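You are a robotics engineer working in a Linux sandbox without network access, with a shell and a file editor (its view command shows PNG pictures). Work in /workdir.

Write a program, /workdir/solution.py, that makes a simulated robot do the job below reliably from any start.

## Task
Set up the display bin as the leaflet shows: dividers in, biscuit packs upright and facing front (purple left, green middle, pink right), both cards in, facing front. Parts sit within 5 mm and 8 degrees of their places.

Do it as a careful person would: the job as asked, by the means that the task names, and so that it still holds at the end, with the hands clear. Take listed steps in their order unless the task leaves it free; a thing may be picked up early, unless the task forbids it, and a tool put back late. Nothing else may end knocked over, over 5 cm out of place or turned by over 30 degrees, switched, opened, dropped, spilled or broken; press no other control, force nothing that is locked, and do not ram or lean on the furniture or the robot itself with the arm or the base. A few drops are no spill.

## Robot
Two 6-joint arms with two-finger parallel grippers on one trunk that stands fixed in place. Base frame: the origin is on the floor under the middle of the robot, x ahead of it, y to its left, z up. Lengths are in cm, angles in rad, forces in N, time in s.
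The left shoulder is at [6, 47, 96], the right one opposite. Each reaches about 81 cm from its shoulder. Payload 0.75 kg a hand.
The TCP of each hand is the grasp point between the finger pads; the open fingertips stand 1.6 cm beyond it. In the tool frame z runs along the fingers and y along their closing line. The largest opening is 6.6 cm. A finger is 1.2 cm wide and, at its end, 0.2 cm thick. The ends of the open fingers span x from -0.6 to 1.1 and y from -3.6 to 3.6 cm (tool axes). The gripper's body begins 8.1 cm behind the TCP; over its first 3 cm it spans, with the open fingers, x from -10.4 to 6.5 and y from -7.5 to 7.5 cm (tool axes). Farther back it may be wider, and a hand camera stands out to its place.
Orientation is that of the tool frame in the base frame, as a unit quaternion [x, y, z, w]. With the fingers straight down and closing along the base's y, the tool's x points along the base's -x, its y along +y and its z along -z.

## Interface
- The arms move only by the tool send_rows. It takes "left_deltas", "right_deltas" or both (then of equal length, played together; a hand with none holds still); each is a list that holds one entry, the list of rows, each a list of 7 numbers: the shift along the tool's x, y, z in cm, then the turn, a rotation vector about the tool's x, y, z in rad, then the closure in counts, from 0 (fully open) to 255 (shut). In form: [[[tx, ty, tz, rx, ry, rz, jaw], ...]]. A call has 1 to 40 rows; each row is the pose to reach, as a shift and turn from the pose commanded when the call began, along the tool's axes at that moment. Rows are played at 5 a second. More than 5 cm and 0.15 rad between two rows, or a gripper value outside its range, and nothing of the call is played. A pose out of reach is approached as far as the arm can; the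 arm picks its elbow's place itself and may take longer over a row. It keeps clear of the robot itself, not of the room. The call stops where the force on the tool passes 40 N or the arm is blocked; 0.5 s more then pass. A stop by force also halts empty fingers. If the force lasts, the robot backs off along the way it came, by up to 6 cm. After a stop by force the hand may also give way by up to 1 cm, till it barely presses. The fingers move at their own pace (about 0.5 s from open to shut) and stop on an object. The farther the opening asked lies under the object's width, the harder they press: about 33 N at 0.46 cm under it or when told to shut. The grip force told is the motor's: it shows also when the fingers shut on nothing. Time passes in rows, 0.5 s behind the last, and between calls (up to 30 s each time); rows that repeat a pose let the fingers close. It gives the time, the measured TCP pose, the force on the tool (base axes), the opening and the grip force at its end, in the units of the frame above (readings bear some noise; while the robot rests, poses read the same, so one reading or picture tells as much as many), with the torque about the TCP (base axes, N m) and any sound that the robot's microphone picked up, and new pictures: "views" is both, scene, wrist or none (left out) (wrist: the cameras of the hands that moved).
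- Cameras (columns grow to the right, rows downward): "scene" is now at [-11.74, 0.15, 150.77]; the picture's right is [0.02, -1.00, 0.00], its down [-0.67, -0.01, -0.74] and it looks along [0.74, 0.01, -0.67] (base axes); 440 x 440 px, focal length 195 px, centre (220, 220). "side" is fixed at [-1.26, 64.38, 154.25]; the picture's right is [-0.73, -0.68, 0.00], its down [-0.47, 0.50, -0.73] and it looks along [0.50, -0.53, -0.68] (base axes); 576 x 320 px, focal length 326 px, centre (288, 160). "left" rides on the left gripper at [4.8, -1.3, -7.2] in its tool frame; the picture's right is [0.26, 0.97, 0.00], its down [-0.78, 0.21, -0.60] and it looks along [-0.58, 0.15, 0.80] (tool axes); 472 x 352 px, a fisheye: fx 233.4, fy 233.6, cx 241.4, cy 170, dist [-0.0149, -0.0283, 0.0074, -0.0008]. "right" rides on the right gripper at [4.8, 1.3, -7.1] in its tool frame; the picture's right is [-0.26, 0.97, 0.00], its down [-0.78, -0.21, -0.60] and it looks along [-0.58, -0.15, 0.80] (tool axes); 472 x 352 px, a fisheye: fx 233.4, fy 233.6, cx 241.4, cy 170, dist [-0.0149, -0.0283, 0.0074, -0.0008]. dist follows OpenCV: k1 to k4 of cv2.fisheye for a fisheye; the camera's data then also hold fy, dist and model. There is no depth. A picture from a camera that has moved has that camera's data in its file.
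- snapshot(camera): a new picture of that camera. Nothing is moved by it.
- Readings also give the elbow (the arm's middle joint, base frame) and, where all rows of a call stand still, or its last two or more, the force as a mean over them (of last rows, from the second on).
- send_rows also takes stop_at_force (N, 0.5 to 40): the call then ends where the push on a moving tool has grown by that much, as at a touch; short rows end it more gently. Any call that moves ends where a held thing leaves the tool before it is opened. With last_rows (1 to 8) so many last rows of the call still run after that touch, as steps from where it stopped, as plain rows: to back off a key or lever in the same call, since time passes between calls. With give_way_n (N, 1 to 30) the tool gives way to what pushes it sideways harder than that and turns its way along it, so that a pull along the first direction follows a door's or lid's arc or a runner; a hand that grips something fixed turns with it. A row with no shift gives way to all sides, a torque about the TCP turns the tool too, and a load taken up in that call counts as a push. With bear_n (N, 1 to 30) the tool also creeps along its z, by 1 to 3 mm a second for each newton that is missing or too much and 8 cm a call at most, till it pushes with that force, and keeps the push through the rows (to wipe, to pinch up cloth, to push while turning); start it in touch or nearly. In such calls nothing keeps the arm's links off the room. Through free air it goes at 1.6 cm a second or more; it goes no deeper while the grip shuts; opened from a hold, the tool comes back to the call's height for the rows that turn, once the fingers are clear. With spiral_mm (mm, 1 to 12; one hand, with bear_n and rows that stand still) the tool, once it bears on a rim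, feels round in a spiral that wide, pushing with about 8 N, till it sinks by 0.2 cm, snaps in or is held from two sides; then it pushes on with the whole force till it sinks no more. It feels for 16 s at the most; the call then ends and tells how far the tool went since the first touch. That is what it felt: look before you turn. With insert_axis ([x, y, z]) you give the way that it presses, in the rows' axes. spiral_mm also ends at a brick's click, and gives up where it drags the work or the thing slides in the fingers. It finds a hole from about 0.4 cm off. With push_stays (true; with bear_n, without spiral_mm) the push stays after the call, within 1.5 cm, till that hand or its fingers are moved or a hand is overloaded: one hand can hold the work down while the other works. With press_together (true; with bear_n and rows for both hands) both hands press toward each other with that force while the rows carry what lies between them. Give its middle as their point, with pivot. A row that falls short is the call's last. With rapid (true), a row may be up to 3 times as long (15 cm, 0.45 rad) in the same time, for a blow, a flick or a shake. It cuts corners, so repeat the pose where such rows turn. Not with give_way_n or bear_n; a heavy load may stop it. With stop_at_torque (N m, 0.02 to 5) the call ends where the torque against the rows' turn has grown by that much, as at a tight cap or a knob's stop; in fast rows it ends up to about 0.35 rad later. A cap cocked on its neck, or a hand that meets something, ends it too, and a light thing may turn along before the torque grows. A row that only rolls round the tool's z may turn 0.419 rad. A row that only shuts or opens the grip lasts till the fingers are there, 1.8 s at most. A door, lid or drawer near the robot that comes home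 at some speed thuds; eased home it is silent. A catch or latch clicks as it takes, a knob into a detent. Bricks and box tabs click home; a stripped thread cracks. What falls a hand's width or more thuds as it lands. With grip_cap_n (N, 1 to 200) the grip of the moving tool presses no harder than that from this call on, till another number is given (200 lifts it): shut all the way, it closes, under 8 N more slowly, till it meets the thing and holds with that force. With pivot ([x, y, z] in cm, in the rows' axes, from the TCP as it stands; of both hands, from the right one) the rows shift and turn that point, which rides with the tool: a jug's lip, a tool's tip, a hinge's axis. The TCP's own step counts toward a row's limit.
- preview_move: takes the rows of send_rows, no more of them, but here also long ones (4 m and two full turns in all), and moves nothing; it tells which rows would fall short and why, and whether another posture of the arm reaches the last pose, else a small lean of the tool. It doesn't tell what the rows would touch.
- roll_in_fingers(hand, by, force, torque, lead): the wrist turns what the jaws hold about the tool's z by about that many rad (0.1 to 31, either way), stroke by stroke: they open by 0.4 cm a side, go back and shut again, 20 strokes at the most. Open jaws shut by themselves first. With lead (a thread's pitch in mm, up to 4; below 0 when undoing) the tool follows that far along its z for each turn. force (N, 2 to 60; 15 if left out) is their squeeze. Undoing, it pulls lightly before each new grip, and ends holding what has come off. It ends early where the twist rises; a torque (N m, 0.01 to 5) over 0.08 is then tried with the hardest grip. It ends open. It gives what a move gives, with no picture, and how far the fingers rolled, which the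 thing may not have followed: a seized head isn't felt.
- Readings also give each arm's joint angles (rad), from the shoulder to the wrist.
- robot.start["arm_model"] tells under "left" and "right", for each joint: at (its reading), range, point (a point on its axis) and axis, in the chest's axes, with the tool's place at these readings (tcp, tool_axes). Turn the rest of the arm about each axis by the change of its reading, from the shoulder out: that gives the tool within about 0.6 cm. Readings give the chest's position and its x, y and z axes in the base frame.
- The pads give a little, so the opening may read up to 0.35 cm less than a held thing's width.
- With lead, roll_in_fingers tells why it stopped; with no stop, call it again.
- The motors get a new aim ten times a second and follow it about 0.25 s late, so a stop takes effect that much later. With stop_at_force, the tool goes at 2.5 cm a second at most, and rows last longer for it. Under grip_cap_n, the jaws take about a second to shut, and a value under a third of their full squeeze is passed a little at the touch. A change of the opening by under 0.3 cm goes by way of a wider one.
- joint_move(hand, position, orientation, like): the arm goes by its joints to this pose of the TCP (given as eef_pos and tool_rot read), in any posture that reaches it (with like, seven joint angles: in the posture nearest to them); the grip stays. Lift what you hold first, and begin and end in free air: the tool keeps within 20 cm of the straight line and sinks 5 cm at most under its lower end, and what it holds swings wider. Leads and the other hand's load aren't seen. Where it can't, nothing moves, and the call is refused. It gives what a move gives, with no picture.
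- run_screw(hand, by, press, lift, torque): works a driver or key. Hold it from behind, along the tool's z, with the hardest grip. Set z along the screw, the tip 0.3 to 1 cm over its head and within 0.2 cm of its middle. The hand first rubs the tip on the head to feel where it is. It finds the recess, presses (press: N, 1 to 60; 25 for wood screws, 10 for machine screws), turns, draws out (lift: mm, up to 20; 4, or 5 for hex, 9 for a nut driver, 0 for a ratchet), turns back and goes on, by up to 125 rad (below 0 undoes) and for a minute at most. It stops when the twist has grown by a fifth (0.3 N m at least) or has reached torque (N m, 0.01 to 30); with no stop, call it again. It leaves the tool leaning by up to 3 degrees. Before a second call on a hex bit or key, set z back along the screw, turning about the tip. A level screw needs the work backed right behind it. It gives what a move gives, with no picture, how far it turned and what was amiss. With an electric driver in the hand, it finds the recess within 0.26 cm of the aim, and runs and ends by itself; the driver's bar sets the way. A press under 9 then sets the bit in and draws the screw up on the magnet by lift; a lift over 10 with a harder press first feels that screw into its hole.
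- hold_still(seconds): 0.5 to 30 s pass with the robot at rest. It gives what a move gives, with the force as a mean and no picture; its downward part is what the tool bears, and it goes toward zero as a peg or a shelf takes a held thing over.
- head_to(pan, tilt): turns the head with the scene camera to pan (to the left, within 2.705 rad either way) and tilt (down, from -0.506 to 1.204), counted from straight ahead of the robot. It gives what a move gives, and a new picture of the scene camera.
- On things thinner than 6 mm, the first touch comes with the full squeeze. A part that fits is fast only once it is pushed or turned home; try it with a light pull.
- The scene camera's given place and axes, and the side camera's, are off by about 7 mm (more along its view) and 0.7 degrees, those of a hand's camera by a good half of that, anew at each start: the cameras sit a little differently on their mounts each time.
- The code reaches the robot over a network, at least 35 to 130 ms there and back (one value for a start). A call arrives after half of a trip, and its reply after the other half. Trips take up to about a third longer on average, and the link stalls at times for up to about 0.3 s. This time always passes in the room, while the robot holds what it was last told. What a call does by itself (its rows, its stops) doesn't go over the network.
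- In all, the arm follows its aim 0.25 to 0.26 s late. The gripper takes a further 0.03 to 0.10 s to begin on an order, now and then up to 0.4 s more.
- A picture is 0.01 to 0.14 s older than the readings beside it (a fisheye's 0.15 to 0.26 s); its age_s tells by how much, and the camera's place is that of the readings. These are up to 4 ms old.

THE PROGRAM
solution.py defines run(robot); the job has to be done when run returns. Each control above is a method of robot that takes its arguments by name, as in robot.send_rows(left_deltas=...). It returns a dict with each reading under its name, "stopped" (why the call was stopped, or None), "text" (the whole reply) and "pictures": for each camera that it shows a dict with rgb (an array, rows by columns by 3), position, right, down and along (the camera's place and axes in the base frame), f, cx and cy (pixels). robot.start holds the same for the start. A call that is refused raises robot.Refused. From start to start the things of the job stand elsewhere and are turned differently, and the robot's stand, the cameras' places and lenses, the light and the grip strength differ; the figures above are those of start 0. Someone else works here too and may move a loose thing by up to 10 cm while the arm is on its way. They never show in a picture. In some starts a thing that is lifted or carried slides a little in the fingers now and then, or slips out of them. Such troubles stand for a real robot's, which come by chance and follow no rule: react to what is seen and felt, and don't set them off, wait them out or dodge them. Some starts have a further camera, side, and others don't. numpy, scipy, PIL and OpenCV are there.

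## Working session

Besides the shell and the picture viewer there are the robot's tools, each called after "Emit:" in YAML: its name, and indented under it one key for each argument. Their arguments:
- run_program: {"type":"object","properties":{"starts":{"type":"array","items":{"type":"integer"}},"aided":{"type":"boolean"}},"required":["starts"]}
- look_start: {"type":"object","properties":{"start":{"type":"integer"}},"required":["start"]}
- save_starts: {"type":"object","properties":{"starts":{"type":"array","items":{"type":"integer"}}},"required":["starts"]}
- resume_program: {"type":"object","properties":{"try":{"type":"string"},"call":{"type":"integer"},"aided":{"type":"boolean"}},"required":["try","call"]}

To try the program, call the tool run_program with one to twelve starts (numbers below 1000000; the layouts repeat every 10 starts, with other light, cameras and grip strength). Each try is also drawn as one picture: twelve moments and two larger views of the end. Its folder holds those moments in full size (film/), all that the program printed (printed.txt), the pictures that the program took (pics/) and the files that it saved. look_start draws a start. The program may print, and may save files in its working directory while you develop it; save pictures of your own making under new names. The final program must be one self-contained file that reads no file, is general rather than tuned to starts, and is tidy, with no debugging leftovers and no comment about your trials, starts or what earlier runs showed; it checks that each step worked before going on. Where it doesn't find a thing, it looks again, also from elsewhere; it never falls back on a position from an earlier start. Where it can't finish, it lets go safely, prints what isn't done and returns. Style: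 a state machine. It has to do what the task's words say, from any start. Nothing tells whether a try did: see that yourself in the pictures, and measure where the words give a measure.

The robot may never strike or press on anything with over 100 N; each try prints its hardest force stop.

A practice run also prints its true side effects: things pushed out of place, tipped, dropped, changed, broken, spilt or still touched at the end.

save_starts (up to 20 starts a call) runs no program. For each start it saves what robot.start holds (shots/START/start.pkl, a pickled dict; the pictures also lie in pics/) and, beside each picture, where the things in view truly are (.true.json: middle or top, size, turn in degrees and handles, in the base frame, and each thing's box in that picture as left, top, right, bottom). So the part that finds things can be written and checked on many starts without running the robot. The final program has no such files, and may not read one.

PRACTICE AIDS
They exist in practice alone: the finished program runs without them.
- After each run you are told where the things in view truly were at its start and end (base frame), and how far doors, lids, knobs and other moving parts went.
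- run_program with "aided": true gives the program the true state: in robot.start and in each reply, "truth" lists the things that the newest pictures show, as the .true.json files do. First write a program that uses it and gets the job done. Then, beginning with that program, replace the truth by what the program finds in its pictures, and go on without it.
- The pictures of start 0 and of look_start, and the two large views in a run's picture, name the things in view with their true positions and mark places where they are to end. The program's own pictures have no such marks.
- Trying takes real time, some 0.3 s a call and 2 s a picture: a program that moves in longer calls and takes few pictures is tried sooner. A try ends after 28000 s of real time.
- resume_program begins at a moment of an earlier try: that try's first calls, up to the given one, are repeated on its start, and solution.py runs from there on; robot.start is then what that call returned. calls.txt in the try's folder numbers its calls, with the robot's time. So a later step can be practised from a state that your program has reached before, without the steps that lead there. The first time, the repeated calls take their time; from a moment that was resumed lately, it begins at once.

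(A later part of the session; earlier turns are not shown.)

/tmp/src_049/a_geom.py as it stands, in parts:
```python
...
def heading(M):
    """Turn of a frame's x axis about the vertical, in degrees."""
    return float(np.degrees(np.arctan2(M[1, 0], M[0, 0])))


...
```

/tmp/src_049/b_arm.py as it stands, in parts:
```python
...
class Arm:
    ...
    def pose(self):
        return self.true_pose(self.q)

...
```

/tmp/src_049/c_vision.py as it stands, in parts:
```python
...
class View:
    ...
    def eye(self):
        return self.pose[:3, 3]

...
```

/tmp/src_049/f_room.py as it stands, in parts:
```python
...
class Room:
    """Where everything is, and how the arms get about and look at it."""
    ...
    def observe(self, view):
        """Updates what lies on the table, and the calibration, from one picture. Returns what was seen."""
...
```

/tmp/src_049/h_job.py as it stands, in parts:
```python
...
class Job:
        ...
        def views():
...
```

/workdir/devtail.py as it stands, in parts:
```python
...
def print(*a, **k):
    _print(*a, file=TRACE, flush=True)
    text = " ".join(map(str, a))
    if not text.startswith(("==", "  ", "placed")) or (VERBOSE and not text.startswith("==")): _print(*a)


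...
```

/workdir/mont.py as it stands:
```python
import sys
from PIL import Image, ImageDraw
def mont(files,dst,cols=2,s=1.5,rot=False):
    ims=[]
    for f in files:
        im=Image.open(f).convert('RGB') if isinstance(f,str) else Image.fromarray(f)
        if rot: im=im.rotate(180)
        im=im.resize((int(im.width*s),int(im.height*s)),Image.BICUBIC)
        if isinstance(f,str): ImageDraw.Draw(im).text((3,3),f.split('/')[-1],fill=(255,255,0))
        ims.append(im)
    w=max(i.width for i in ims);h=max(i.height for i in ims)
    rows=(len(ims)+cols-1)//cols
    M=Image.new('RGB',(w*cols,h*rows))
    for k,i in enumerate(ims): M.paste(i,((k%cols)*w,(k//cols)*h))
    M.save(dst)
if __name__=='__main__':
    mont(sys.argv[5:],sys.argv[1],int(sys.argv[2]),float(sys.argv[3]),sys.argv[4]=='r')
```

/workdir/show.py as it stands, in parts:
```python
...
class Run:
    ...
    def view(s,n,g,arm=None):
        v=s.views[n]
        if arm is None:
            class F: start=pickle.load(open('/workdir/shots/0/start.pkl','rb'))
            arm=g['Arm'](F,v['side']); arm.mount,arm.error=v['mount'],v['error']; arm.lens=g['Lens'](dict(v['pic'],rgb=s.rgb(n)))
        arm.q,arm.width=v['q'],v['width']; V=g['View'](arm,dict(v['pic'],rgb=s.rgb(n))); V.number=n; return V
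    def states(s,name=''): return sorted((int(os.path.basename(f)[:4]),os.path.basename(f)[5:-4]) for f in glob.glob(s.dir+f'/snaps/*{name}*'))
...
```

View /workdir/runs/049_start64/film.png

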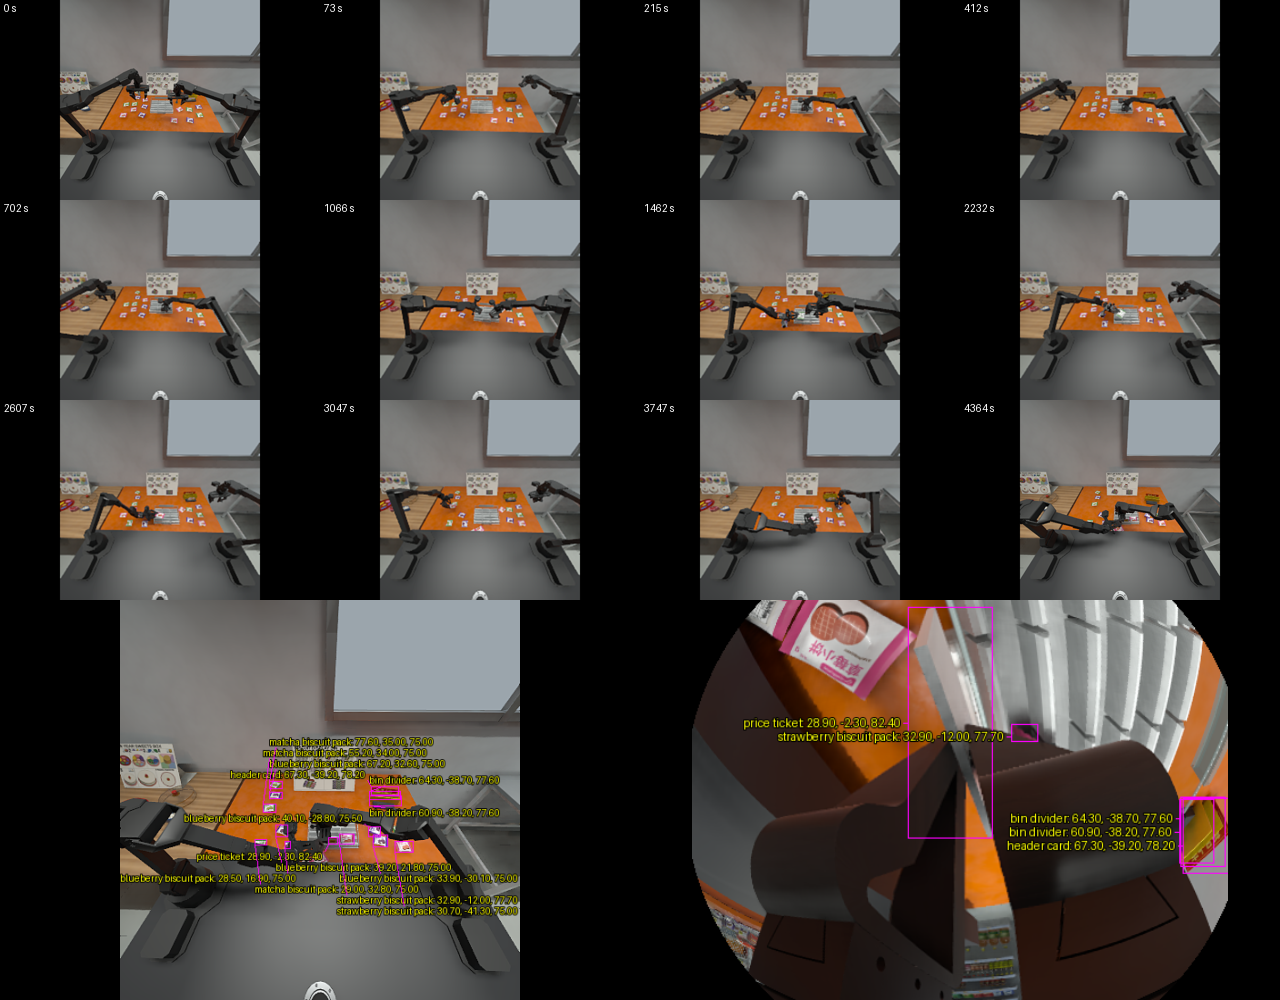

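```bash
cd /workdir; cat tr.py | head -60; cat t53.py; cat src/e_world.py
```

```text
"""tr.py RUN lo hi : goals, misses and forces of the moves"""
from show import *
g={}; load_src(g); globals().update({k:v for k,v in g.items() if k[0]!='_'})
def moves(name,lo,hi):
    r=Run(name); c=max(int(os.path.basename(f)[:4]) for f in glob.glob(r.dir+'/snaps/*') if int(os.path.basename(f)[:4])<=lo); job=r.job(c,g)
    for n,side,fn,before,goal,way,q,cmd,held in r.log['notes']:
        if lo<=n<=hi:
            arm=getattr(job.room,side); rep=r.calls[n][3]; P=arm.true_pose(goal)
            print(n,side[0],fn[:3],P[:3,3].round(1),'tilt %.0f'%np.degrees(np.arccos(-P[2,2])),'miss',(arm.true_pose(q)-P)[:3,3],'F',rep[side+'_wrist_force'],'w',rep[side+'_width'],'q2 %.3f q3 %.2f'%(goal[1],goal[2]))
    return r,job
if __name__=='__main__': moves(sys.argv[1],int(sys.argv[2]),int(sys.argv[3]))
"""replays the survey: t53.py RUN.. ; prints number of packs and time"""
from tr import *
import time
for name in sys.argv[1:]:
    r=Run(name); st=r.states(); i=[k for k,s in enumerate(st) if s[1]=='survey'][0]; lo,hi=st[i][0],st[i+1][0]
    job=r.job(lo,g); room=job.room; t=time.time()
    for n in r.views:
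        if lo<=n<=hi:
            arm=getattr(room,r.views[n]['side']); room.observe(r.view(n,g,arm))
    old=r.job(hi,g).room.packs
    print(name,'%.0fs'%(time.time()-t),len(room.packs),'was',len(old),Counter(p.kind for p in room.packs).values(),
      [(p.kind,p.pose[:3,3].round(1).tolist(),round(heading(p.pose)),p.credit) for p in room.packs if all(apart(p.pose,o.pose)[0]>.7 for o in old)],flush=True)
# ---------------------------------------------------------------- what is known


class Thing:
    """Something of the job. While a hand holds it, grasp is its pose in the tool frame."""

    def __init__(self, kind, pose):
        self.kind, self.pose, self.grasp = kind, pose, None
        self.rest = 1.03 if kind in FLAVOURS else 0.15 if kind in PLATES else 0.0
        self.credit = self.setbacks = 0
        self.way_round_known = True

    @property
    def shape(self):
        return SHAPES[self.kind] if self.way_round_known else plate_shape(self.kind)

    @property
    def skin(self):
        return skin(*BOXES[self.kind], 2.0)

    @property
    def half(self):
        return np.asarray(BOXES[self.kind][1])

    @property
    def flip(self):
        """The turn that brings a lying thing's z up."""
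        return turn("x", 0 if self.pose[2, 2] > 0 else 180)

    @property
    def lying(self):
        return self.pose @ self.flip

    @property
    def by_edges(self):
        """Whether it is held by two edges and not by its faces."""
        return abs(self.grasp[1, 2]) < 0.7

    @property
    def width(self):
        """The thing's size along the closing line of the hand that holds it."""
        return 2 * self.half[1 if self.by_edges else 2]

    @property
    def solids(self):
        return SOLIDS[self.kind].at(self.pose)


class Calibration:
    """A Kalman filter over both arms' errors, the table's height and the things that lie still on it."""

    def __init__(self, arms, table):
        self.arms, self.marks = arms, []
        self.fixed = len(arms) * len(ERROR_SIZES) + 1
        self.mean = np.r_[np.zeros(self.fixed - 1), table]
        self.cov = np.eye(self.fixed)

    @property
    def table(self):
        return self.mean[self.fixed - 1]

    def terms(self, arm):
        first = self.arms.index(arm) * len(ERROR_SIZES)
        return slice(first, first + len(ERROR_SIZES))

    def place(self, thing):
        first = self.fixed + 3 * self.marks.index(thing)
        return slice(first, first + 3)

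    def grow(self, mean, sigma):
        self.mean = np.r_[self.mean, mean]
        self.cov = np.pad(self.cov, (0, len(mean))) + np.diag(np.r_[np.zeros(len(self.cov)), sigma] ** 2)

    def shrink(self, part):
        self.mean = np.delete(self.mean, part)
        self.cov = np.delete(np.delete(self.cov, part, 0), part, 1)

    def release(self, *things):
        """Forgets that things lie still (all of them if none is named)."""
        for thing in things or list(self.marks):
            if thing in self.marks:
                self.shrink(self.place(thing))
                self.marks.remove(thing)

    def effects(self, view):
        """The shift and turn of the view's camera for each error of its arm."""
        arm = view.arm
        poses = [arm.true_pose(view.q, arm.error + step) @ arm.mount
                 for step in np.r_[[0 * arm.error], 0.01 * np.eye(len(arm.error))]]
        return np.array([np.r_[(P - poses[0])[:3, 3], rotvec(P[:3, :3] @ poses[0][:3, :3].T)] for P in poses[1:]]).T / 0.01

    def doubt(self, view):
        """How far off the camera's height over the table and its tilt may be, in cm and in degrees."""
        J = np.zeros((6, len(self.mean)))
        J[:, self.terms(view.arm)], J[2, self.fixed - 1] = self.effects(view), -1
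        sigma = np.sqrt(np.diag(J @ self.cov @ J.T))
        return sigma[2] + 0.1, np.degrees(sigma[3:5].max()) + 0.2

    def fuse(self, view, sightings):
        """Takes in (thing, fit) pairs of one view. Returns the things that do rest flat on the table."""
        arm, effects, to_camera = view.arm, self.effects(view), inv(view.pose)
        for thing, fit in sightings:
            if thing not in self.marks:
                self.marks.append(thing)
                self.grow([*fit.pose[:2, 3], heading(fit.pose)], [20, 20, 60])
        self.grow(np.zeros(6), spread(0.05, 0.1))

        def camera(mean):
            pose = arm.true_pose(view.q, mean[self.terms(arm)]) @ arm.mount
            return frame(rot(mean[-3:]) @ pose[:3, :3], pose[:3, 3] + mean[-6:-3])

        def resting(thing, mean):
            x, y, degrees = mean[self.place(thing)]
            return flat(x, y, mean[self.fixed - 1] + thing.rest, degrees) @ thing.flip

        def update(thing, seen, noise):
            mean = self.mean
            for _ in range(3):
                eye, pose = camera(mean), resting(thing, mean)
                lever = np.eye(6)
                lever[:3, 3:] = np.cross(np.eye(3), pose[:3, 3] - eye[:3, 3]).T
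                J = np.zeros((6, len(mean)))
                J[:, self.terms(arm)], J[:, -6:], J[2, self.fixed - 1] = lever @ effects, lever, -1
                J[[0, 1, 5], self.place(thing)] = -np.diag([1, 1, np.radians(1)])
                J = np.kron(np.eye(2), pose[:3, :3].T) @ J
                miss = to_six(inv(pose) @ eye @ seen) - J @ (mean - self.mean)
                weight = np.linalg.inv(J @ self.cov @ J.T + noise)
                gain = self.cov @ J.T @ weight
                mean = self.mean - gain @ miss
            if miss @ weight @ miss > 25:
                return False
            self.mean, self.cov = mean, self.cov - gain @ J @ self.cov
            self.cov = (self.cov + self.cov.T) / 2
            return True

        agreed = []
        for thing, fit in sorted(sightings, key=lambda pair: -pair[1].hits):
            noise = np.linalg.inv(fit.information + np.diag(spread(5.0, 20.0) ** -2))
            seen = to_camera @ fit.pose @ from_six(-noise @ fit.slope)
            noise = noise + np.diag(spread(0.04, 0.2 if thing.kind == "bin" else 0.8) ** 2)
            if not update(thing, seen, noise):
                part = self.place(thing)
                self.cov[part, part] += np.diag([20.0, 20.0, 60.0]) ** 2
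                if not update(thing, seen, noise):
                    thing.pose = fit.pose
                    continue
            agreed.append(thing)
        view.pose = camera(self.mean)
        self.shrink(slice(-6, None))
        for thing, _ in sightings:
            if thing not in agreed:
                self.release(thing)
        for thing in self.marks:
            thing.pose = resting(thing, self.mean)
        for each in self.arms:
            each.error = self.mean[self.terms(each)]
        return agreed


def calibrate_mount(arm, views):
    """Finds where the camera truly sits on the hand from the fingers in its pictures."""
    to_camera = inv(arm.mount)
    fit = Fit(lambda eye, view: finger_edges(view.width).at(to_camera), views, arm.mount, spread(0.4, 0.4),
              (30, 25, 20, 14, 10, 6, 4, 3, 3), own=True)
    if fit.score > 0.5:
        arm.mount = arm.mount @ inv(fit.pose) @ arm.mount
    return fit.score > 0.5
```

```bash
cd /workdir; cat > t56.py <<'E'
"""replays the survey verbosely: t56.py RUN"""
from tr import *
name=sys.argv[1]
r=Run(name); st=r.states(); i=[k for k,s in enumerate(st) if s[1]=='survey'][0]; lo,hi=st[i][0],st[i+1][0]
job=r.job(lo,g); room=job.room
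sb=Room.sight_bin
def sight(self,view):
    f=sb(self,view)
    if f: print('     bin fit %.2f/%d'%(f.score,f.count),f.pose[:3,3].round(2),'%.1f'%heading(f.pose))
    return f
Room.sight_bin=sight
for n in r.views:
    if lo<=n<=hi:
        arm=getattr(room,r.views[n]['side']); v=r.view(n,g,arm); seen=room.observe(v)
        print(n,arm.side,v.eye.round(0),'seen',len(seen),'packs',len(room.packs),'table %.2f'%room.table,'bin',None if not room.bin else (room.bin.pose[:3,3].round(2),round(heading(room.bin.pose),1)),room.bin in seen,flush=True)
for p in room.packs: print(p.kind,p.pose[:3,3].round(1),round(heading(p.pose)))
E
python t56.py 049_start64; grep -n "def spot_bin" -A32 src/*.py | cut -d- -f3- | cut -c1-170
```

```text
32 right [ 65. -44. 107.] seen 0 packs 0 table 74.00 bin None False
35 left [ 66.  43. 107.] seen 3 packs 3 table 73.88 bin None False
38 left [ 63.  33. 106.] seen 5 packs 5 table 73.85 bin None False
41 left [ 47.  29. 104.] seen 8 packs 8 table 73.88 bin None False
     bin fit 0.82/196 [51.61  0.02 73.68] -0.0
44 left [ 36.  10. 105.] seen 3 packs 8 table 73.83 bin (array([51.56, -0.01, 73.83]), -0.0) True
47 left [ 33.  38. 106.] seen 5 packs 9 table 73.93 bin (array([51.6 , -0.09, 73.93]), -0.0) False
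50 left [ 41.  34. 102.] seen 5 packs 9 table 73.89 bin (array([51.45, -0.15, 73.89]), -0.1) False
53 left [ 64.  44. 107.] seen 6 packs 9 table 73.91 bin (array([51.47, -0.15, 73.91]), -0.1) False
56 left [ 52.  30. 105.] seen 7 packs 9 table 73.86 bin (array([51.46, -0.15, 73.86]), -0.1) False
     bin fit 0.80/202 [51.41 -0.11 73.9 ] -0.2
59 left [36.  7. 94.] seen 4 packs 9 table 73.91 bin (array([51.43, -0.11, 73.91]), -0.1) True
     bin fit 0.66/191 [51.42 -0.05 73.88] -0.0
63 left [53. 19. 93.] seen 2 packs 9 table 73.91 bin (array([51.42, -0.09, 73.91]), -0.1) True
     bin fit 0.77/234 [51.41 -0.16 73.93] -0.1
66 left [44.  8. 95.] seen 1 packs 9 table 73.89 bin (array([51.4 , -0.1 , 73.89]), -0.1) True
71 right [ 65. -44. 107.] seen 0 packs 9 table 73.89 bin (array([51.4 , -0.1 , 73.89]), -0.1) False
74 right [ 63. -34. 105.] seen 3 packs 12 table 74.05 bin (array([51.4 , -0.11, 74.05]), -0.1) False
77 right [ 47. -30. 103.] seen 5 packs 15 table 73.94 bin (array([51.4 , -0.1 , 73.94]), -0.1) False
     bin fit 0.63/213 [50.35 -1.61 73.8 ] -1.2
80 right [ 37. -11. 104.] seen 3 packs 15 table 74.02 bin (array([50.4 , -1.22, 74.02]), -1.2) True
83 right [ 34. -39. 106.] seen 4 packs 15 table 74.05 bin (array([50.37, -1.26, 74.05]), -1.3) False
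86 right [ 43. -34. 103.] seen 4 packs 15 table 74.07 bin (array([50.36, -1.27, 74.07]), -1.3) False
89 right [ 65. -43. 108.] seen 3 packs 15 table 74.07 bin (array([50.38, -1.26, 74.07]), -1.3) False
92 right [ 53. -29. 106.] seen 5 packs 15 table 74.08 bin (array([50.38, -1.25, 74.08]), -1.3) False
     bin fit 0.61/201 [50.14 -1.44 74.06] -1.2
95 right [35. -8. 94.] seen 4 packs 15 table 74.06 bin (array([50.3 , -1.37, 74.06]), -1.3) True
99 right [ 52. -21.  93.] seen 1 packs 15 table 74.06 bin (array([50.3 , -1.37, 74.06]), -1.3) False
     bin fit 0.64/216 [50.25 -1.41 74.08] -1.5
102 right [43. -9. 95.] seen 2 packs 15 table 74.04 bin (array([50.26, -1.41, 74.04]), -1.4) True
green [76.9 32.9 75.1] -117
pink [61.7 20.1 75.1] -78
purple [66.4 30.8 75.1] -96
purple [50.5 19.4 75.1] -108
green [53.8 42.6 75.1] -78
pink [38.  41.4 75.1] -91
pink [45.9 31.7 75.1] -82
green [54.5 32.5 75.1] -83
purple [41.5 20.5 75.1] -113
purple [ 34.7 -31.1  75.1] -105
pink [ 49.1 -22.5  75.1] -62
green [ 48.8 -33.9  75.1] -100
purple [ 52.8 -46.1  75.1] -86
pink [ 34.7 -14.3  75.1] -101
green [ 41.2 -43.5  75.1] -85
src/d_shapes.py:342:def spot_bin(view, table):
    """Rough poses of grey patches as large as the bin."""
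    rgb, known, points = plan_view(view, table + 2, TABLE_LOW, TABLE_HIGH, 1)
    marks = known * np.where(np.abs(tint("grey", rgb)) < 0.3, 1, -1)
    return spot_rectangles(marks, points - [0, 0, 2], FLOOR, 3.5, np.arange(-42, 43, 6), 0.45)


def spot_patches(view, edge, height):
    """Rough poses of the patches of a colour that are large enough for a plate, largest first."""
    rgb, known, points = plan_view(view, height, TABLE_LOW, TABLE_HIGH, 2)
    colour = tint(edge, rgb)
    marked = known & (colour > np.median(np.r_[0, colour[known]]).clip(0) + 0.35)
    _, labels, stats, _ = cv2.connectedComponentsWithStats(cv2.morphologyEx(marked.astype(np.uint8), cv2.MORPH_OPEN, np.ones((3, 3))))
    spots = []
    for label in np.argsort(-stats[1:, cv2.CC_STAT_AREA])[:2] + 1:
        patch = points[labels == label]
        if len(patch) > 120:
            x, y = np.linalg.eigh(np.cov(patch[:, :2].T))[1][:, 0]
            spots.append(flat(*patch.mean(0), np.degrees(np.arctan(y / x)) + 90))
    return spots


def spot_rack(view, table):
    return [raised(spot, -5.5) @ turn("z", -90) for spot in spot_patches(view, "yellow", table + 5.5)]


def spot_plate(view, kind, table):
    """Rough poses of what looks like a fallen plate. Glare is white too, so the ticket has to show its edges."""
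    half, edge = PLATES[kind]
    if edge != "white":
        return spot_patches(view, edge, table + 1)
    rgb, known, points = plan_view(view, table + 1, TABLE_LOW, TABLE_HIGH, 1)
    white = (np.abs(tint("grey", rgb)) < 0.3) & (rgb.min(2) > 0.6 * np.percentile(rgb.max(2) * known, 90))
```

```bash
cd /workdir; python show.py 049_start64 a 3 1 59 66 44 80 95 102; python tr.py 049_start64 118 130
```

```text
[59, 66, 44, 80, 95, 102]
119 r fol [45.4 -1.8 84.2] tilt 30 miss [-0.15  0.04  0.12] F [-4.3, -3.1, 0.8] w 1.96 q2 0.753 q3 1.23
122 r fol [45.4 -1.8 79.7] tilt 30 miss [0.03 0.16 0.15] F [1.1, 0.3, 0.8] w 1.96 q2 0.828 q3 1.25
123 r fol [45.4 -1.8 77.2] tilt 30 miss [0.29 0.26 2.01] F [-11.1, -14.2, 23.9] w 2.13 q2 0.876 q3 1.25
124 r set [45.4 -1.8 77.2] tilt 30 miss [0.63 0.27 1.36] F [-8.5, -11.1, 22.5] w 2.08 q2 0.876 q3 1.25
125 r set [45.4 -1.8 77.2] tilt 30 miss [0.61 0.27 1.36] F [-0.2, -2.4, 17.9] w 2.02 q2 0.876 q3 1.25
126 r set [45.4 -1.8 77.2] tilt 30 miss [0.61 0.27 1.36] F [-0.4, -2.7, 18.2] w 2.02 q2 0.876 q3 1.25
129 r fol [46.  -1.6 86.6] tilt 31 miss [-0.08  0.07 -0.1 ] F [0.3, 0.7, -2.3] w 1.96 q2 0.726 q3 1.21
130 r fol [45.4 -1.8 84.2] tilt 30 miss [ 0.11 -0.13  0.03] F [0.5, 1.3, 1.8] w 1.96 q2 0.753 q3 1.23
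```

View /workdir/v/a.png

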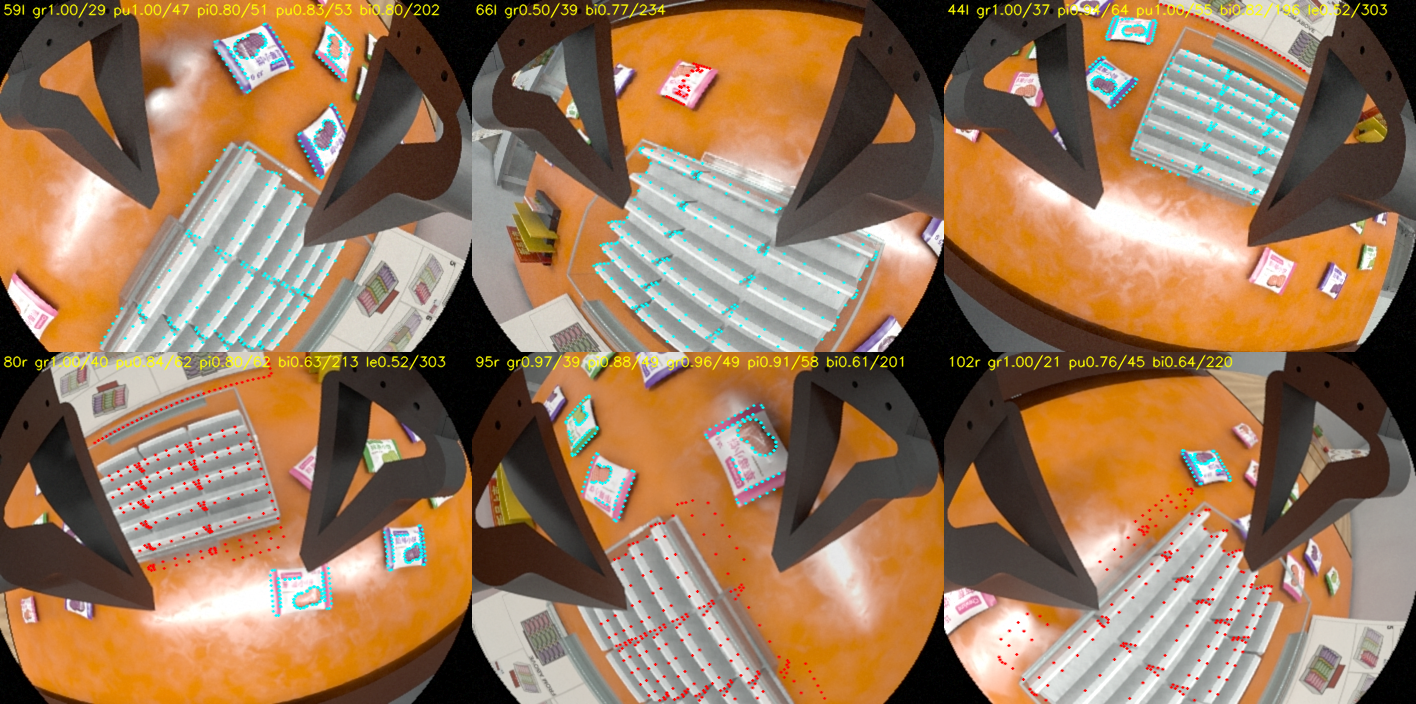

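```bash
cd /workdir; grep -v '^  plate\|^  rack' runs/049_start66/trace.txt | cut -c1-130 | awk '/give_up/ && !d {d=NR} {a[NR]=$0} END {for(i=1;i<=NR;i++) if (a[i] ~ /^placed|give_up|let_go|take_stray|search|recover/) print i": "a[i]}'; grep -v '^  plate\|^  rack' runs/049_start66/trace.txt | cut -c1-130 | sed -n 38,75p
```

```text
32: placed left divider 0.92/48 [ 0.1  0.9 -0.1 -0.4  0.3 -0.2]
41: == 230 recover t=422
43: == 233 search t=428
47: == 248 take_stray t=461
58: placed right divider 0.67/56 [ 1.3  1.3  0.2  0.3 -0.3 -0.3]
78: placed purple pack 5 0.97/32 [-0.8 -0.8 -0.2  0.4 -1.3  0.6]
102: placed purple pack 4 0.81/35 [-2.5  0.3 -0.2 -0.3 -1.2  0.5]
114: placed purple pack 3 0.91/32 [ 1.  -0.8 -0.2  0.2 -0.3 -0.4]
126: placed purple pack 2 0.84/32 [-0.9 -0.6  0.3  0.  -0.3  0.9]
138: placed purple pack 1 0.89/32 [ 0.6 -0.7 -0.   0.  -0.1  0.3]
150: placed green pack 5 0.71/37 [ 0.9 -1.3  0.4  0.7 -0.1  0.2]
162: placed green pack 4 0.76/32 [ 0.5 -0.9  0.2  0.4  0.6 -0.2]
284: == 1065 give_up t=2387
406: == 1485 give_up t=3525
528: == 1905 give_up t=4660
531: == 1905 let_go t=4660
533: == 1909 search t=4669
545: placed pink pack 5 0.93/32 [ 0.8 -0.9 -0.6  0.2  0.1  0.1]
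559: placed pink pack 4 0.88/31 [ 2.4 -0.3  0.1  0.1  1.2 -0.4]
  [call 229] None ['heard: thud']
  [call 230] stopped in row 2 (right hand): the held thing left the tool; the commanded pose is now the measured one []
right divider, insert: the right hand was stopped
== 230 recover t=422
== 233 choose t=428
== 233 search t=428
  stray 0.61/188 [41.99 -4.   77.71] 177 [-0.    1.   -0.05] [0.04 0.03 0.04 0.01 0.   0.01]
  stray 0.69/282 [41.99 -4.03 77.72] 177 [-0.    1.   -0.06] [0.04 0.03 0.02 0.01 0.   0.01]
== 248 choose t=461
== 248 take_stray t=461
  spare 0.35 left 226
== 257 choose t=486
== 257 insert t=486
  grasp 0.99/86 [-9.5  9.2  0.2 -0.1 -0.1 -0.1] 0.17
  grasp 0.93/84 [-0.7 -1.8  0.1 -0.  -0.1  0.5] 0.17
  off [  1.39 -11.09   1.66   1.36  -8.45   3.06]
  grasp 0.93/81 [-0.2  0.4  0.2  0.  -0.1  0.1] 0.17
  off [-0.72  1.85 -0.2  -0.72  1.58  0.06]
  grasp 0.92/87 [ 0.5 -0.7 -0.2  0.  -0.1 -0.3] 0.17
  off [ 1.27 -1.65 -0.36  1.27 -2.2   0.04]
placed right divider 0.67/56 [ 1.3  1.3  0.2  0.3 -0.3 -0.3]
== 299 choose t=544
== 299 take_pack t=544
== 307 choose t=558
== 307 hand_over t=558
  grasp 1.00/33 [-0.3  0.3  0.9 -0.1 -0.   0.3] 5.75
  grasp 1.00/43 [ 0.2 -0.6 -1.  -0.2 -1.2  0.5] 2.04
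== 317 choose t=578
== 317 hand_over t=578
  grasp 0.91/51 [-0.4  1.2 -0.1 -0.   0.  -0.5] 2.04
== 327 choose t=610
== 327 hand_over t=610
  grasp 0.92/52 [ 1.1  0.2  0.1  0.  -0.  -0.4] 2.04
== 336 choose t=631
== 336 insert t=631
  grasp 0.82/49 [ 4.4  2.3 -0.2  0.  -0.   1.3] 2.07
  off [ 5.5   1.19 -0.52  5.47  3.2  -0.34]
  grasp 0.85/48 [ 0.5 -0.1 -0.2  0.  -0.   0.1] 2.07
```

```bash
cd /workdir; sed -n 1,330p src/g_work.py
```

```text
# ---------------------------------------------------------------- grips and pushes

TIP = np.array([0.3, 0, 1.62])
FINE_FINGERS, SHUT_HAND = fingers(0.0, finger_skin(0.1)), np.r_[HAND_SKIN, fingers(0.0)]
PACK_SQUEEZE, PLATE_SQUEEZE, EDGE_SQUEEZE = 8.0, 25.0, 6.0
# By how much the fingers open wider than a part that they are about to pinch.
PLAY = 1.7
# The lean, in degrees, that a plate is given in its groove to bring the hand nearer, and how far its top then comes.
TIPPED, TIPPING = -4, 1.1
# How a part that is pinched by its faces may have slid in the fingers.
IN_PLANE = spread([0.8, 0.8, 0.12], [0.7, 0.7, 8])
# The same for a part that is held by its top and bottom edges, which may also droop.
BY_EDGES = spread([0.8, 0.3, 0.8], [3, 14, 5])
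# Poses in which a part may pass from one hand to the other, the usual one first.
MEETINGS = [shift(27.5, 0, 90) @ turn("y", 30) @ UPRIGHT] + [
    shift(x, 0, z) @ turn("z", yaw) @ turn("y", pitch) @ turn("x", roll) @ UPRIGHT for x, z in ((27.5, 90), (31, 97))
    for yaw, pitch, roll in grid(range(-180, 180, 30), range(-90, 91, 15), range(-180, 180, 30))]
# Where the middle of the bin is within reach of both arms, and how near it may come to free the table behind it.
WORKING_X, NEAREST_X = 42.7, 33.0


def side_grip(sign, tilt, offset, depth=0.75, askew=0):
    """The tool in the frame of a lying part that it grips by the top and bottom edges, at its left or right end."""
    depth = (depth - 0.45 * abs(np.sin(np.radians(tilt)))) / np.cos(np.radians(tilt))
    return (turn("z", 90 - 90 * sign) @ shift(-offset) @ turn("z", askew) @ turn("y", 180 - tilt)
            @ shift(-TIP[0], 0, depth - TIP[2]))


def top_grip(sign, tilt, along, height):
    """The tool in the frame of an upright part that it pinches from above, leaning to the part's left or right."""
    c, s = np.cos(np.radians(tilt)), np.sin(np.radians(tilt))
    x, z = np.array([-sign * c, -s, 0]), np.array([sign * s, -c, 0])
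    return frame(np.stack([x, np.cross(z, x), z], 1), [-sign * along, height, 0]) @ shift(*-TIP)


def passing_grips(arm):
    """Grips on a lying pack that leave its top edge free for the other hand."""
    return [side_grip(arm.sign, tilt, 2.0) for tilt in (20, 12, 28)]


SQUARE_GRIPS = [side_grip(sign, tilt, offset) for tilt, offset in ((10, 0.5), (0, 0), (20, 1.5), (30, 2), (40, 2.3), (48, 2.9))
                for sign in (1, -1)]
SHIFTING_GRIPS = SQUARE_GRIPS + [side_grip(sign, 48, 2.9, askew=askew) for askew in (5, -5, 10, -10) for sign in (1, -1)]
# Only the stiff dividers are taken by their edges; a card would buckle.
EDGE_GRIPS = [side_grip(sign, tilt, offset, 0.3) for offset in (0, 2, 4.5, 7) for tilt in (5, 20, 35, 45) for sign in (1, -1)]


def setting_grips(kind, arm):
    """Pinches at a part's top edge with which to set it into the bin, best first."""
    length, height, _ = BOXES[kind][1]
    if kind in FLAVOURS:
        return [top_grip(sign, tilt, along, 1.0) for sign in (arm.sign, -arm.sign) for tilt in (33, 24, 12) for along in (0.3, 1.0)]
    return [top_grip(sign, tilt, along, height - 1.8) for along in (0, 0.2 * length, 0.4 * length)
            for tilt in (15, 22, 29, 35) for sign in (1, -1)]


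def stray_grips(plate):
    """All ways to take a fallen plate, in the frame that it lies in; better ones first."""
    length, height, _ = plate.half
    sides = ((0, height, length), (180, height, length), (90, length, height), (-90, length, height))
    deep, shallow = ([turn("z", edge) @ top_grip(sign, tilt, along * span, extent - depth)
                      for along, tilt in grid((0, 0.5, -0.5), (15, 35, -15, 0, 25, 45))
                      for edge, extent, span in sides for sign in (1, -1)] for depth in (1.9, 1.2))
    return deep + ([] if plate.kind in CARDS else EDGE_GRIPS) + shallow


def holding_grips(kind):
    """Pinches at a part's ends and bottom edge, by which to hold it while the other hand takes a new grip."""
    length, height, _ = BOXES[kind][1]
    return [turn("z", edge) @ top_grip(sign, tilt, 0, extent - 2.1) for tilt in (0, 25, -25)
            for edge, extent in ((90, length), (-90, length), (180, height)) for sign in (1, -1)]


def hands_apart(kind, held, taken):
    """Whether one hand has room to pinch a part that the other holds, both grips given in the part's frame."""
    _, height, thickness = BOXES[kind][1]
    holder, taker = finger_bodies(2 * (thickness if abs(held[2, 1]) > 0.7 else height) + 0.8), inv(held) @ taken
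    tips, body = carry(taker, np.r_[fingers(2 * thickness), fingers(2 * thickness + PLAY)]), carry(taker, HAND_SKIN)
    return holder.clearance(tips) > 0.15 and min(holder.clearance(body), HAND_BODY.clearance(np.r_[tips, body])) > 0.8


def opening_for(grip):
    """How wide the fingers open to take a lying pack or a fallen plate."""
    return WIDEST if abs(grip[2, 1]) < 0.7 else 0.3 + PLAY


def leeway(arm, pose, opening, clutter):
    """How many cm there are to spare, in reach and in room, when the hand comes down to a pose."""
    reach = min(arm.reserve(pose), arm.reserve(raised(pose, 7)))
    if reach < -3:
        return reach
    return min(reach, clutter.clearance(carry(pose, HAND_SKIN)) - 0.5, 2 * clutter.clearance(carry(pose, fingers(opening))) + 0.4)


def handiest(arm, pose, grips, clutter):
    """The most that any of the grips on a lying part leaves to spare, and that grip; earlier ones are preferred."""
    spare = [min(leeway(arm, pose @ grip, opening_for(grip), clutter), 1.0) - i * min(0.02, 0.4 / len(grips))
             for i, grip in enumerate(grips)]
    return max(spare), grips[np.argmax(spare)]


def box_faces(half, top, corner):
    """The upright faces of a box: the middle of the top edge, the way inward and the half length to push on."""
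    return [(np.array([-x * half[0], -y * half[1], top]), np.array([x, y, 0]), abs(y * half[0] + x * half[1]) - corner)
            for x, y in ((1, 0), (-1, 0), (0, 1), (0, -1))]


def pusher(arm, point, inward, depth, swing, clutter):
    """The pose at which the shut fingers reach below a point on a top edge and touch there, or None.

    They point away from the shoulder, or so many degrees aside, and stand as upright as reach and room allow.
    """
    x, y, _ = point - arm.shoulder
    best, most = None, 0
    for tilt in range(12, 56, 4 if swing else 2):
        lean = turn("z", np.degrees(np.arctan2(y, x)) + swing) @ turn("y", 180 - tilt)
        tips = carry(lean, FINE_FINGERS)
        top = tips[:, 2].min() + min(depth, 1.7 * np.tan(np.radians(78 - tilt)))
        low = tips[tips[:, 2] < top]
        lead = low[low @ inward > (low @ inward).max() - 0.05].mean(0)
        pose = shift(*(point - [lead[0], lead[1], top])) @ lean
        if arm.reserve(pose) > most and clutter.clearance(carry(pose, SHUT_HAND)) > -0.2:
            best, most = pose, arm.reserve(pose)
        if most > 1.3:
            break
    return best


def strokes(pose, faces, radius):
    """The pushes on a thing's faces, each as the point pushed, the way inward and the poses that the thing passes.

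    The thing turns by the push's lever over the square of the radius at which it rests on the table.
    """
    level = flat(*pose[:3, 3], heading(pose))
    for (middle, inward, half), part, angle in itertools.product(faces, np.linspace(-1, 1, 7), (-20, 0, 20)):
        point, way = middle + part * half * np.cross([0, 0, 1], inward), carry(turn("z", angle), inward)
        lever = np.cross(point, way)[2]
        cm = 0.7 * radius / np.hypot(radius, lever)
        half_turn = turn("z", np.degrees(lever / radius ** 2) * cm / 2)
        move = level @ half_turn @ shift(*way * cm) @ half_turn @ inv(level)
        poses = list(itertools.accumulate([move] * 10, lambda at, step: step @ at, initial=pose))
        for count in (1, 2, 4, 5, 6, 8, 10):
            yield point, inward, poses[:count + 1]


def plan_push(arm, pose, faces, radius, depth, cost, clutter, body=Solids()):
    """The hand's path for the push that lowers the cost of a thing's pose most, and the poses of the thing.

    The fingers keep clear of the clutter, and of the body, which moves with the thing.
    """
    options = [(cost(poses[-1]) + 0.03 * len(poses), *touch, poses) for *touch, poses in strokes(pose, faces, radius)]
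    now = cost(pose)
    options = sorted((option for option in options if option[0] < now - 0.1), key=lambda option: option[0])
    for swing, (_, point, inward, poses) in itertools.product((0, 70, -70, 120, -120, 180), options):
        path = []
        for at in [pose @ shift(*-0.5 * inward), *poses]:
            reach = depth if path else min(depth, 1.0)
            path.append(pusher(arm, carry(at, point), at[:3, :3] @ inward, reach, swing, clutter + body.at(at)))
            if path[-1] is None:
                break
        else:
            return path, poses
    return None, None


# ---------------------------------------------------------------- the hands' work


class Work:
    """What the hands do. Every step is checked, and raises Trouble where it did not work."""

    def __init__(self, room):
        self.room = room

    def hold(self, arm, thing):
        thing.grasp, arm.held = inv(arm.pose) @ thing.pose, thing

    def fits(self, arm, width):
        return abs(arm.width - width) < (0.5 if width > 1 else 0.2)

    def close(self, arm, width, force):
        arm.grip(0, force)
        if not self.fits(arm, width):
            raise Trouble(f"the {arm.side} fingers shut to {arm.width:.2f} cm, not to {width:.2f}")

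    def check_hold(self, arm):
        if not self.fits(arm, arm.held.width):
            raise Trouble(f"the {arm.side} hand has lost its hold, the fingers stand at {arm.width:.2f} cm")

    def get_clear(self, arm):
        """Lets go of anything that is not meant to be held, and draws the hand back into free air."""
        room, other = self.room, self.room.other(arm)
        arm.note(room.robot.hold_still(seconds=0.5))
        if arm.held and not self.fits(arm, arm.held.width):
            room.lead, arm.held = arm.held.pose, None
        if not arm.held and arm.opening < arm.width - 0.1:
            arm.grip(min(arm.width + 0.8, WIDEST))
        if room.obstacles(arm).clearance(arm.skin(arm.q)) < 1.0:
            arm.goal = arm.q
            ways = [arm.over(arm.pose, 8), arm.pose @ shift(z=-5)]
            near_other = (other.body() + solids_of([other.held])).clearance(arm.skin(arm.q)) < 2.0
            if not arm.held and (near_other or arm.pose[2, 2] > -0.4):
                ways.reverse()
            arm.line(next((way for way in ways if arm.joints_for(way, 0.04) is not None), arm.pose), 1.0)
        if other.held:
            room.park(arm)

    def lower(self, arm, pose, step=0.8):
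        arm.line(pose, step)
        for _ in range(3):
            if arm.pose[2, 3] > pose[2, 3] + 0.3:
                arm.settle(pose, 0.3, tries=1)
        if arm.pose[2, 3] > pose[2, 3] + 0.5:
            raise Trouble(f"the {arm.side} hand met something on its way down")

    def measure_grasp(self, arm, views, sigma):
        """Finds how the held thing lies in the hand."""
        room, thing = self.room, arm.held
        self.check_hold(arm)
        reaches = (14, 9, 6, 5)
        fit = room.refit(thing, views, sigma, reaches)
        if fit.score < 0.75:
            pivot = shift(*carry(inv(thing.grasp), TIP)[:2])
            swings = pivot @ slides(1.6, 0.4, 60) @ inv(pivot)
            starts = seek(thing.shape, views, thing.pose, swings, 0.25, room.screens(views[0].arm, [thing]))
            fit = max(fit, room.refit(thing, views, sigma, reaches[1:], starts), key=lambda each: each.hits * (1.3 if each is fit else 1))
        print("  grasp %.2f/%d" % (fit.score, fit.count), (to_six(inv(thing.pose) @ fit.pose) * [10, 10, 10, 57, 57, 57]).round(1), arm.width)
        if fit.score < 0.55 or fit.hits < 12:
            room.shunned.append(views[0].eye)
            raise Trouble(f"the {thing.kind} part does not show in the {arm.side} hand")
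        thing.pose = fit.pose
        room.read_card(thing, views[0])
        self.hold(arm, thing)
        if apart(fit.pose, thing.pose)[1] > 90:
            raise Trouble(f"the {thing.kind} card is the other way round")

    def face_of(self, pose, watcher):
        """The side from which a watcher sees the face, or the back, of a part at this pose."""
        return pose[:3, 2] * np.sign(pose[:3, 2] @ [-1, watcher.sign, 0.5]) + [-0.3, 0.3 * watcher.sign, 0.9]

    def inspect(self, arm):
        """Measures the grasp with the hand's own camera where that faces the part, and else with the other hand's."""
        room, thing, watcher = self.room, arm.held, self.room.other(arm)
        self.check_hold(arm)
        if thing.by_edges:
            self.measure_grasp(arm, [room.look(arm)], BY_EDGES)
        else:
            view = room.look_at(watcher, thing.pose[:3, 3], self.face_of(thing.pose, watcher), 24, [(thing, IN_PLANE)])
            self.measure_grasp(arm, [view], IN_PLANE)

    # ------------------------------------------------------------ from hand to hand

    def passes(self, giver, grips):
        """Those of the grips with which the other hand can take the held part, each with a pose to do it in."""
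        taker, kind, held = self.room.other(giver), giver.held.kind, inv(giver.held.grasp)
        fixed = self.room.clutter() + self.room.top

        def reserve(arm, pose):
            return min(arm.reserve(pose), arm.reserve(pose @ shift(z=-6)), 8)

        def clear(arm, q, other, at):
            return (fixed + FOREARM_BODY.at(other.links(at)[1])).clearance(arm.skin(q)) > 1.5

        for grip in filter(lambda grip: hands_apart(kind, held, grip), grips):
            for poses in (MEETINGS[:1], MEETINGS[1:]):
                poses = [pose for pose in poses if reserve(giver, pose @ held) > 2 and reserve(taker, pose @ grip) > 2]
                for pose in sorted(poses, key=lambda pose: -min(reserve(giver, pose @ held), reserve(taker, pose @ grip)))[:20]:
                    mine, theirs = giver.joints_for(pose @ held), [taker.joints_for(pose @ grip @ shift(z=cm)) for cm in (0, -6)]
                    if all(q is not None and mine is not None and clear(giver, mine, taker, q) and clear(taker, q, giver, mine)
                           for q in theirs):
                        yield grip, pose
                        break

    def hand_over(self, giver, grip, meeting):
        """Brings the held part round the bin to the meeting, where the other hand takes it with the given grip."""
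        room, thing, taker = self.room, giver.held, self.room.other(giver)
        aside = shift(y=np.clip(thing.pose[1, 3], -22, 22)) @ meeting @ inv(thing.grasp)
        if thing.pose[0, 3] > meeting[0, 3] + 5 and giver.reserve(aside) > 1:
            room.go(giver, aside)
        room.go(giver, meeting @ inv(thing.grasp))
        self.inspect(giver)
        if not hands_apart(thing.kind, inv(thing.grasp), grip):
            raise Trouble(f"the {thing.kind} part has slid in the fingers")
        goal, faced = thing.pose @ grip, thing.by_edges
        taker.opening = 2 * thing.half[2] + PLAY
        room.go(taker, goal @ shift(z=-6))
        taker.line(goal, 1.0)
        self.close(taker, 2 * thing.half[2], PACK_SQUEEZE if thing.kind in FLAVOURS else PLATE_SQUEEZE)
        self.hold(taker, thing)
        giver.held = None
        giver.grip(min(giver.width + PLAY, WIDEST))
        giver.line(giver.pose @ shift(z=-5))
        if faced:
            self.measure_grasp(taker, [room.look(giver)], spread(0.5, 5))

    # ------------------------------------------------------------ packs

    def pick_pack(self, arm, pack, grip):
        room, planned = self.room, pack.lying
        arm.opening = WIDEST
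        room.go(arm, raised(planned @ grip, 6))
        if pack not in room.observe(room.look(arm)):
            if pack not in room.look_down_at(arm, pack):
                room.forget(pack)
                raise Trouble("a pack is not where it was")
            room.go(arm, raised(planned @ grip, 6))
        goal, above = pack.lying @ grip, pack.lying @ shift(z=2.4) @ grip
        cm, degrees = apart(planned, pack.lying)
        if cm > 1.5 or degrees > 25 or leeway(arm, goal, WIDEST, room.clutter([pack]) + room.top) < -0.6:
            raise Trouble("a pack has moved")
        room.calibration.release(pack)
        arm.line(above)
        arm.settle(above, 0.15)
        self.lower(arm, goal)
        self.close(arm, 2 * PACK[1], PACK_SQUEEZE)
        room.forget(pack)
        pivot = shift(*carry(grip, TIP)[:2])
        pack.pose = pack.lying @ pivot @ turn("z", -np.degrees(np.arctan(grip[0, 1] / grip[1, 1]))) @ inv(pivot) @ pack.flip
        self.hold(arm, pack)
        arm.line(raised(goal, 6))
        self.check_hold(arm)

    def free_spot(self, arm, picker, keep_clear):
        """A pose on the table for the pack that an arm holds, at which the picker can take it for a hand-over."""
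        room, pack = self.room, arm.held
        clutter, options = room.clutter(), []
        flip = turn("x", 0 if pack.grasp[2, 2] < 0 else 180)
        grip = flip @ inv(pack.grasp)
        own = np.arange(2, 50, 2) if picker is arm else np.arange(-22, 23, 2)
        for x, y, degrees in grid(np.arange(25, 58, 2), own * arm.sign, np.arange(-180, 180, 30)):
```

```bash
cd /workdir; grep -v '^  plate\|^  rack' runs/049_start66/trace.txt | cut -c1-130 | sed -n '79,103p;162,182p'; grep -n "class Place" -A32 src/d_shapes.py | cut -d- -f2- | cut -c1-170
```

```text
== 366 choose t=689
== 366 take_pack t=689
== 377 choose t=709
== 377 hand_over t=709
  grasp 1.00/36 [-1.   0.3  0.4  0.3 -0.3 -0.3] 5.75
  grasp 1.00/43 [-0.3 -0.  -0.3  0.1 -0.7 -0.2] 2.04
== 387 choose t=728
== 387 hand_over t=728
  grasp 0.85/52 [-0.6  0.2 -0.1 -0.   0.   0.2] 2.04
== 398 choose t=765
== 398 hand_over t=765
  grasp 0.96/46 [ 1.1  0.8 -0.1  0.   0.  -0.2] 2.04
== 408 choose t=793
== 408 hand_over t=793
  grasp 0.88/50 [-0.3  0.9 -0.1 -0.   0.   0.8] 2.04
== 418 choose t=823
== 418 hand_over t=823
  grasp 0.95/52 [ 0.8  0.5  0.1  0.  -0.  -0.5] 2.04
== 427 choose t=844
== 427 insert t=844
  grasp 0.88/49 [ 3.9  1.4 -0.2  0.  -0.  -1.1] 2.07
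  off [ 2.86  0.6   0.37  2.84 -1.04  0.55]
  grasp 0.91/47 [ 1.9  0.6 -0.2  0.  -0.1  3.2] 2.07
placed purple pack 4 0.81/35 [-2.5  0.3 -0.2 -0.3 -1.2  0.5]
== 450 choose t=895
placed green pack 4 0.76/32 [ 0.5 -0.9  0.2  0.4  0.6 -0.2]
== 651 choose t=1266
== 651 take_pack t=1266
== 659 choose t=1280
== 659 hand_over t=1280
  grasp 1.00/34 [-2.  -1.3  0.  -0.1  0.2 -0.5] 5.75
  grasp 1.00/43 [ 0.7 -0.7 -1.8  0.3 -1.6  0.2] 2.04
== 670 choose t=1305
== 670 hand_over t=1305
  grasp 0.94/51 [ 0.1  0.  -0.1 -0.   0.  -0.1] 2.04
== 680 choose t=1337
== 680 hand_over t=1337
  grasp 0.96/47 [ 1.2  0.3 -0.1  0.   0.  -0.7] 2.04
== 690 choose t=1364
== 690 hand_over t=1364
  grasp 0.94/51 [-0.5  0.8 -0.1 -0.  -0.   1.4] 2.04
== 700 choose t=1390
== 700 hand_over t=1390
  grasp 0.98/45 [ 0.9  1.3 -0.1  0.  -0.  -1.1] 2.07
== 710 choose t=1416
== 710 hand_over t=1416
206:class Place:
    """A place in the bin: what goes there, its pose in the bin's frame, and the gates on the way down.

    A gate is a height over the seat at which the part is lined up before it enters something narrow.
    """

    def __init__(self, kind, name, x, y, foot, rims, degrees=0):
        self.kind, self.name, self.gates = kind, name, [rim + 0.6 - foot for rim in rims]
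        self.approach, self.ledge = max(self.gates[0] + 1.5, 9 - foot), RIDGE if kind in FLAVOURS else rims[-1]
        self.seat = flat(x, y, foot + BOXES[kind][1][1], degrees) @ UPRIGHT

    def admits(self, grip):
        """Whether a hand that holds the part with this grip stays clear of the bin."""
        tips, body = carry(self.seat @ grip, fingers(2 * BOXES[self.kind][1][2])), carry(self.seat @ grip, HAND_SKIN)
        beside = (np.abs(tips[:, 1] - self.seat[1, 3]) > SLOT - 0.2) & (self.kind in FLAVOURS)
        return abs(grip[2, 1]) > 0.9 and body[:, 2].min() > WALL - 0.4 and (tips[:, 2] > np.where(beside, WALL, self.ledge - 0.3)).all()


# In the leaflet's order; each column is filled from the back.
PLACES = [Place("divider", "left divider", 0, SLOT, SEAT, (WALL, RIDGE), -90),
          Place("divider", "right divider", 0, -SLOT, SEAT, (WALL, RIDGE), -90),
          *(Place(flavour, f"{flavour} pack {row + 1}", (row - 2) * PITCH, (1 - column) * 2 * SLOT, SEAT, (WALL,))
            for column, flavour in enumerate(FLAVOURS) for row in range(4, -1, -1)),
          Place("ticket", "price ticket", -9.75, 0, 0.6, (3.4,)),
          Place("header", "header card", 10.18, 0, 5.0, (7.3,))]


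# ---------------------------------------------------------------- finding things on the table

TABLE_LOW, TABLE_HIGH = np.array([14.0, -66.0]), np.array([92.0, 66.0])
# How far from level a part may lie that has come to rest on something else.
ASKEW = spread(2.0, 15)
```

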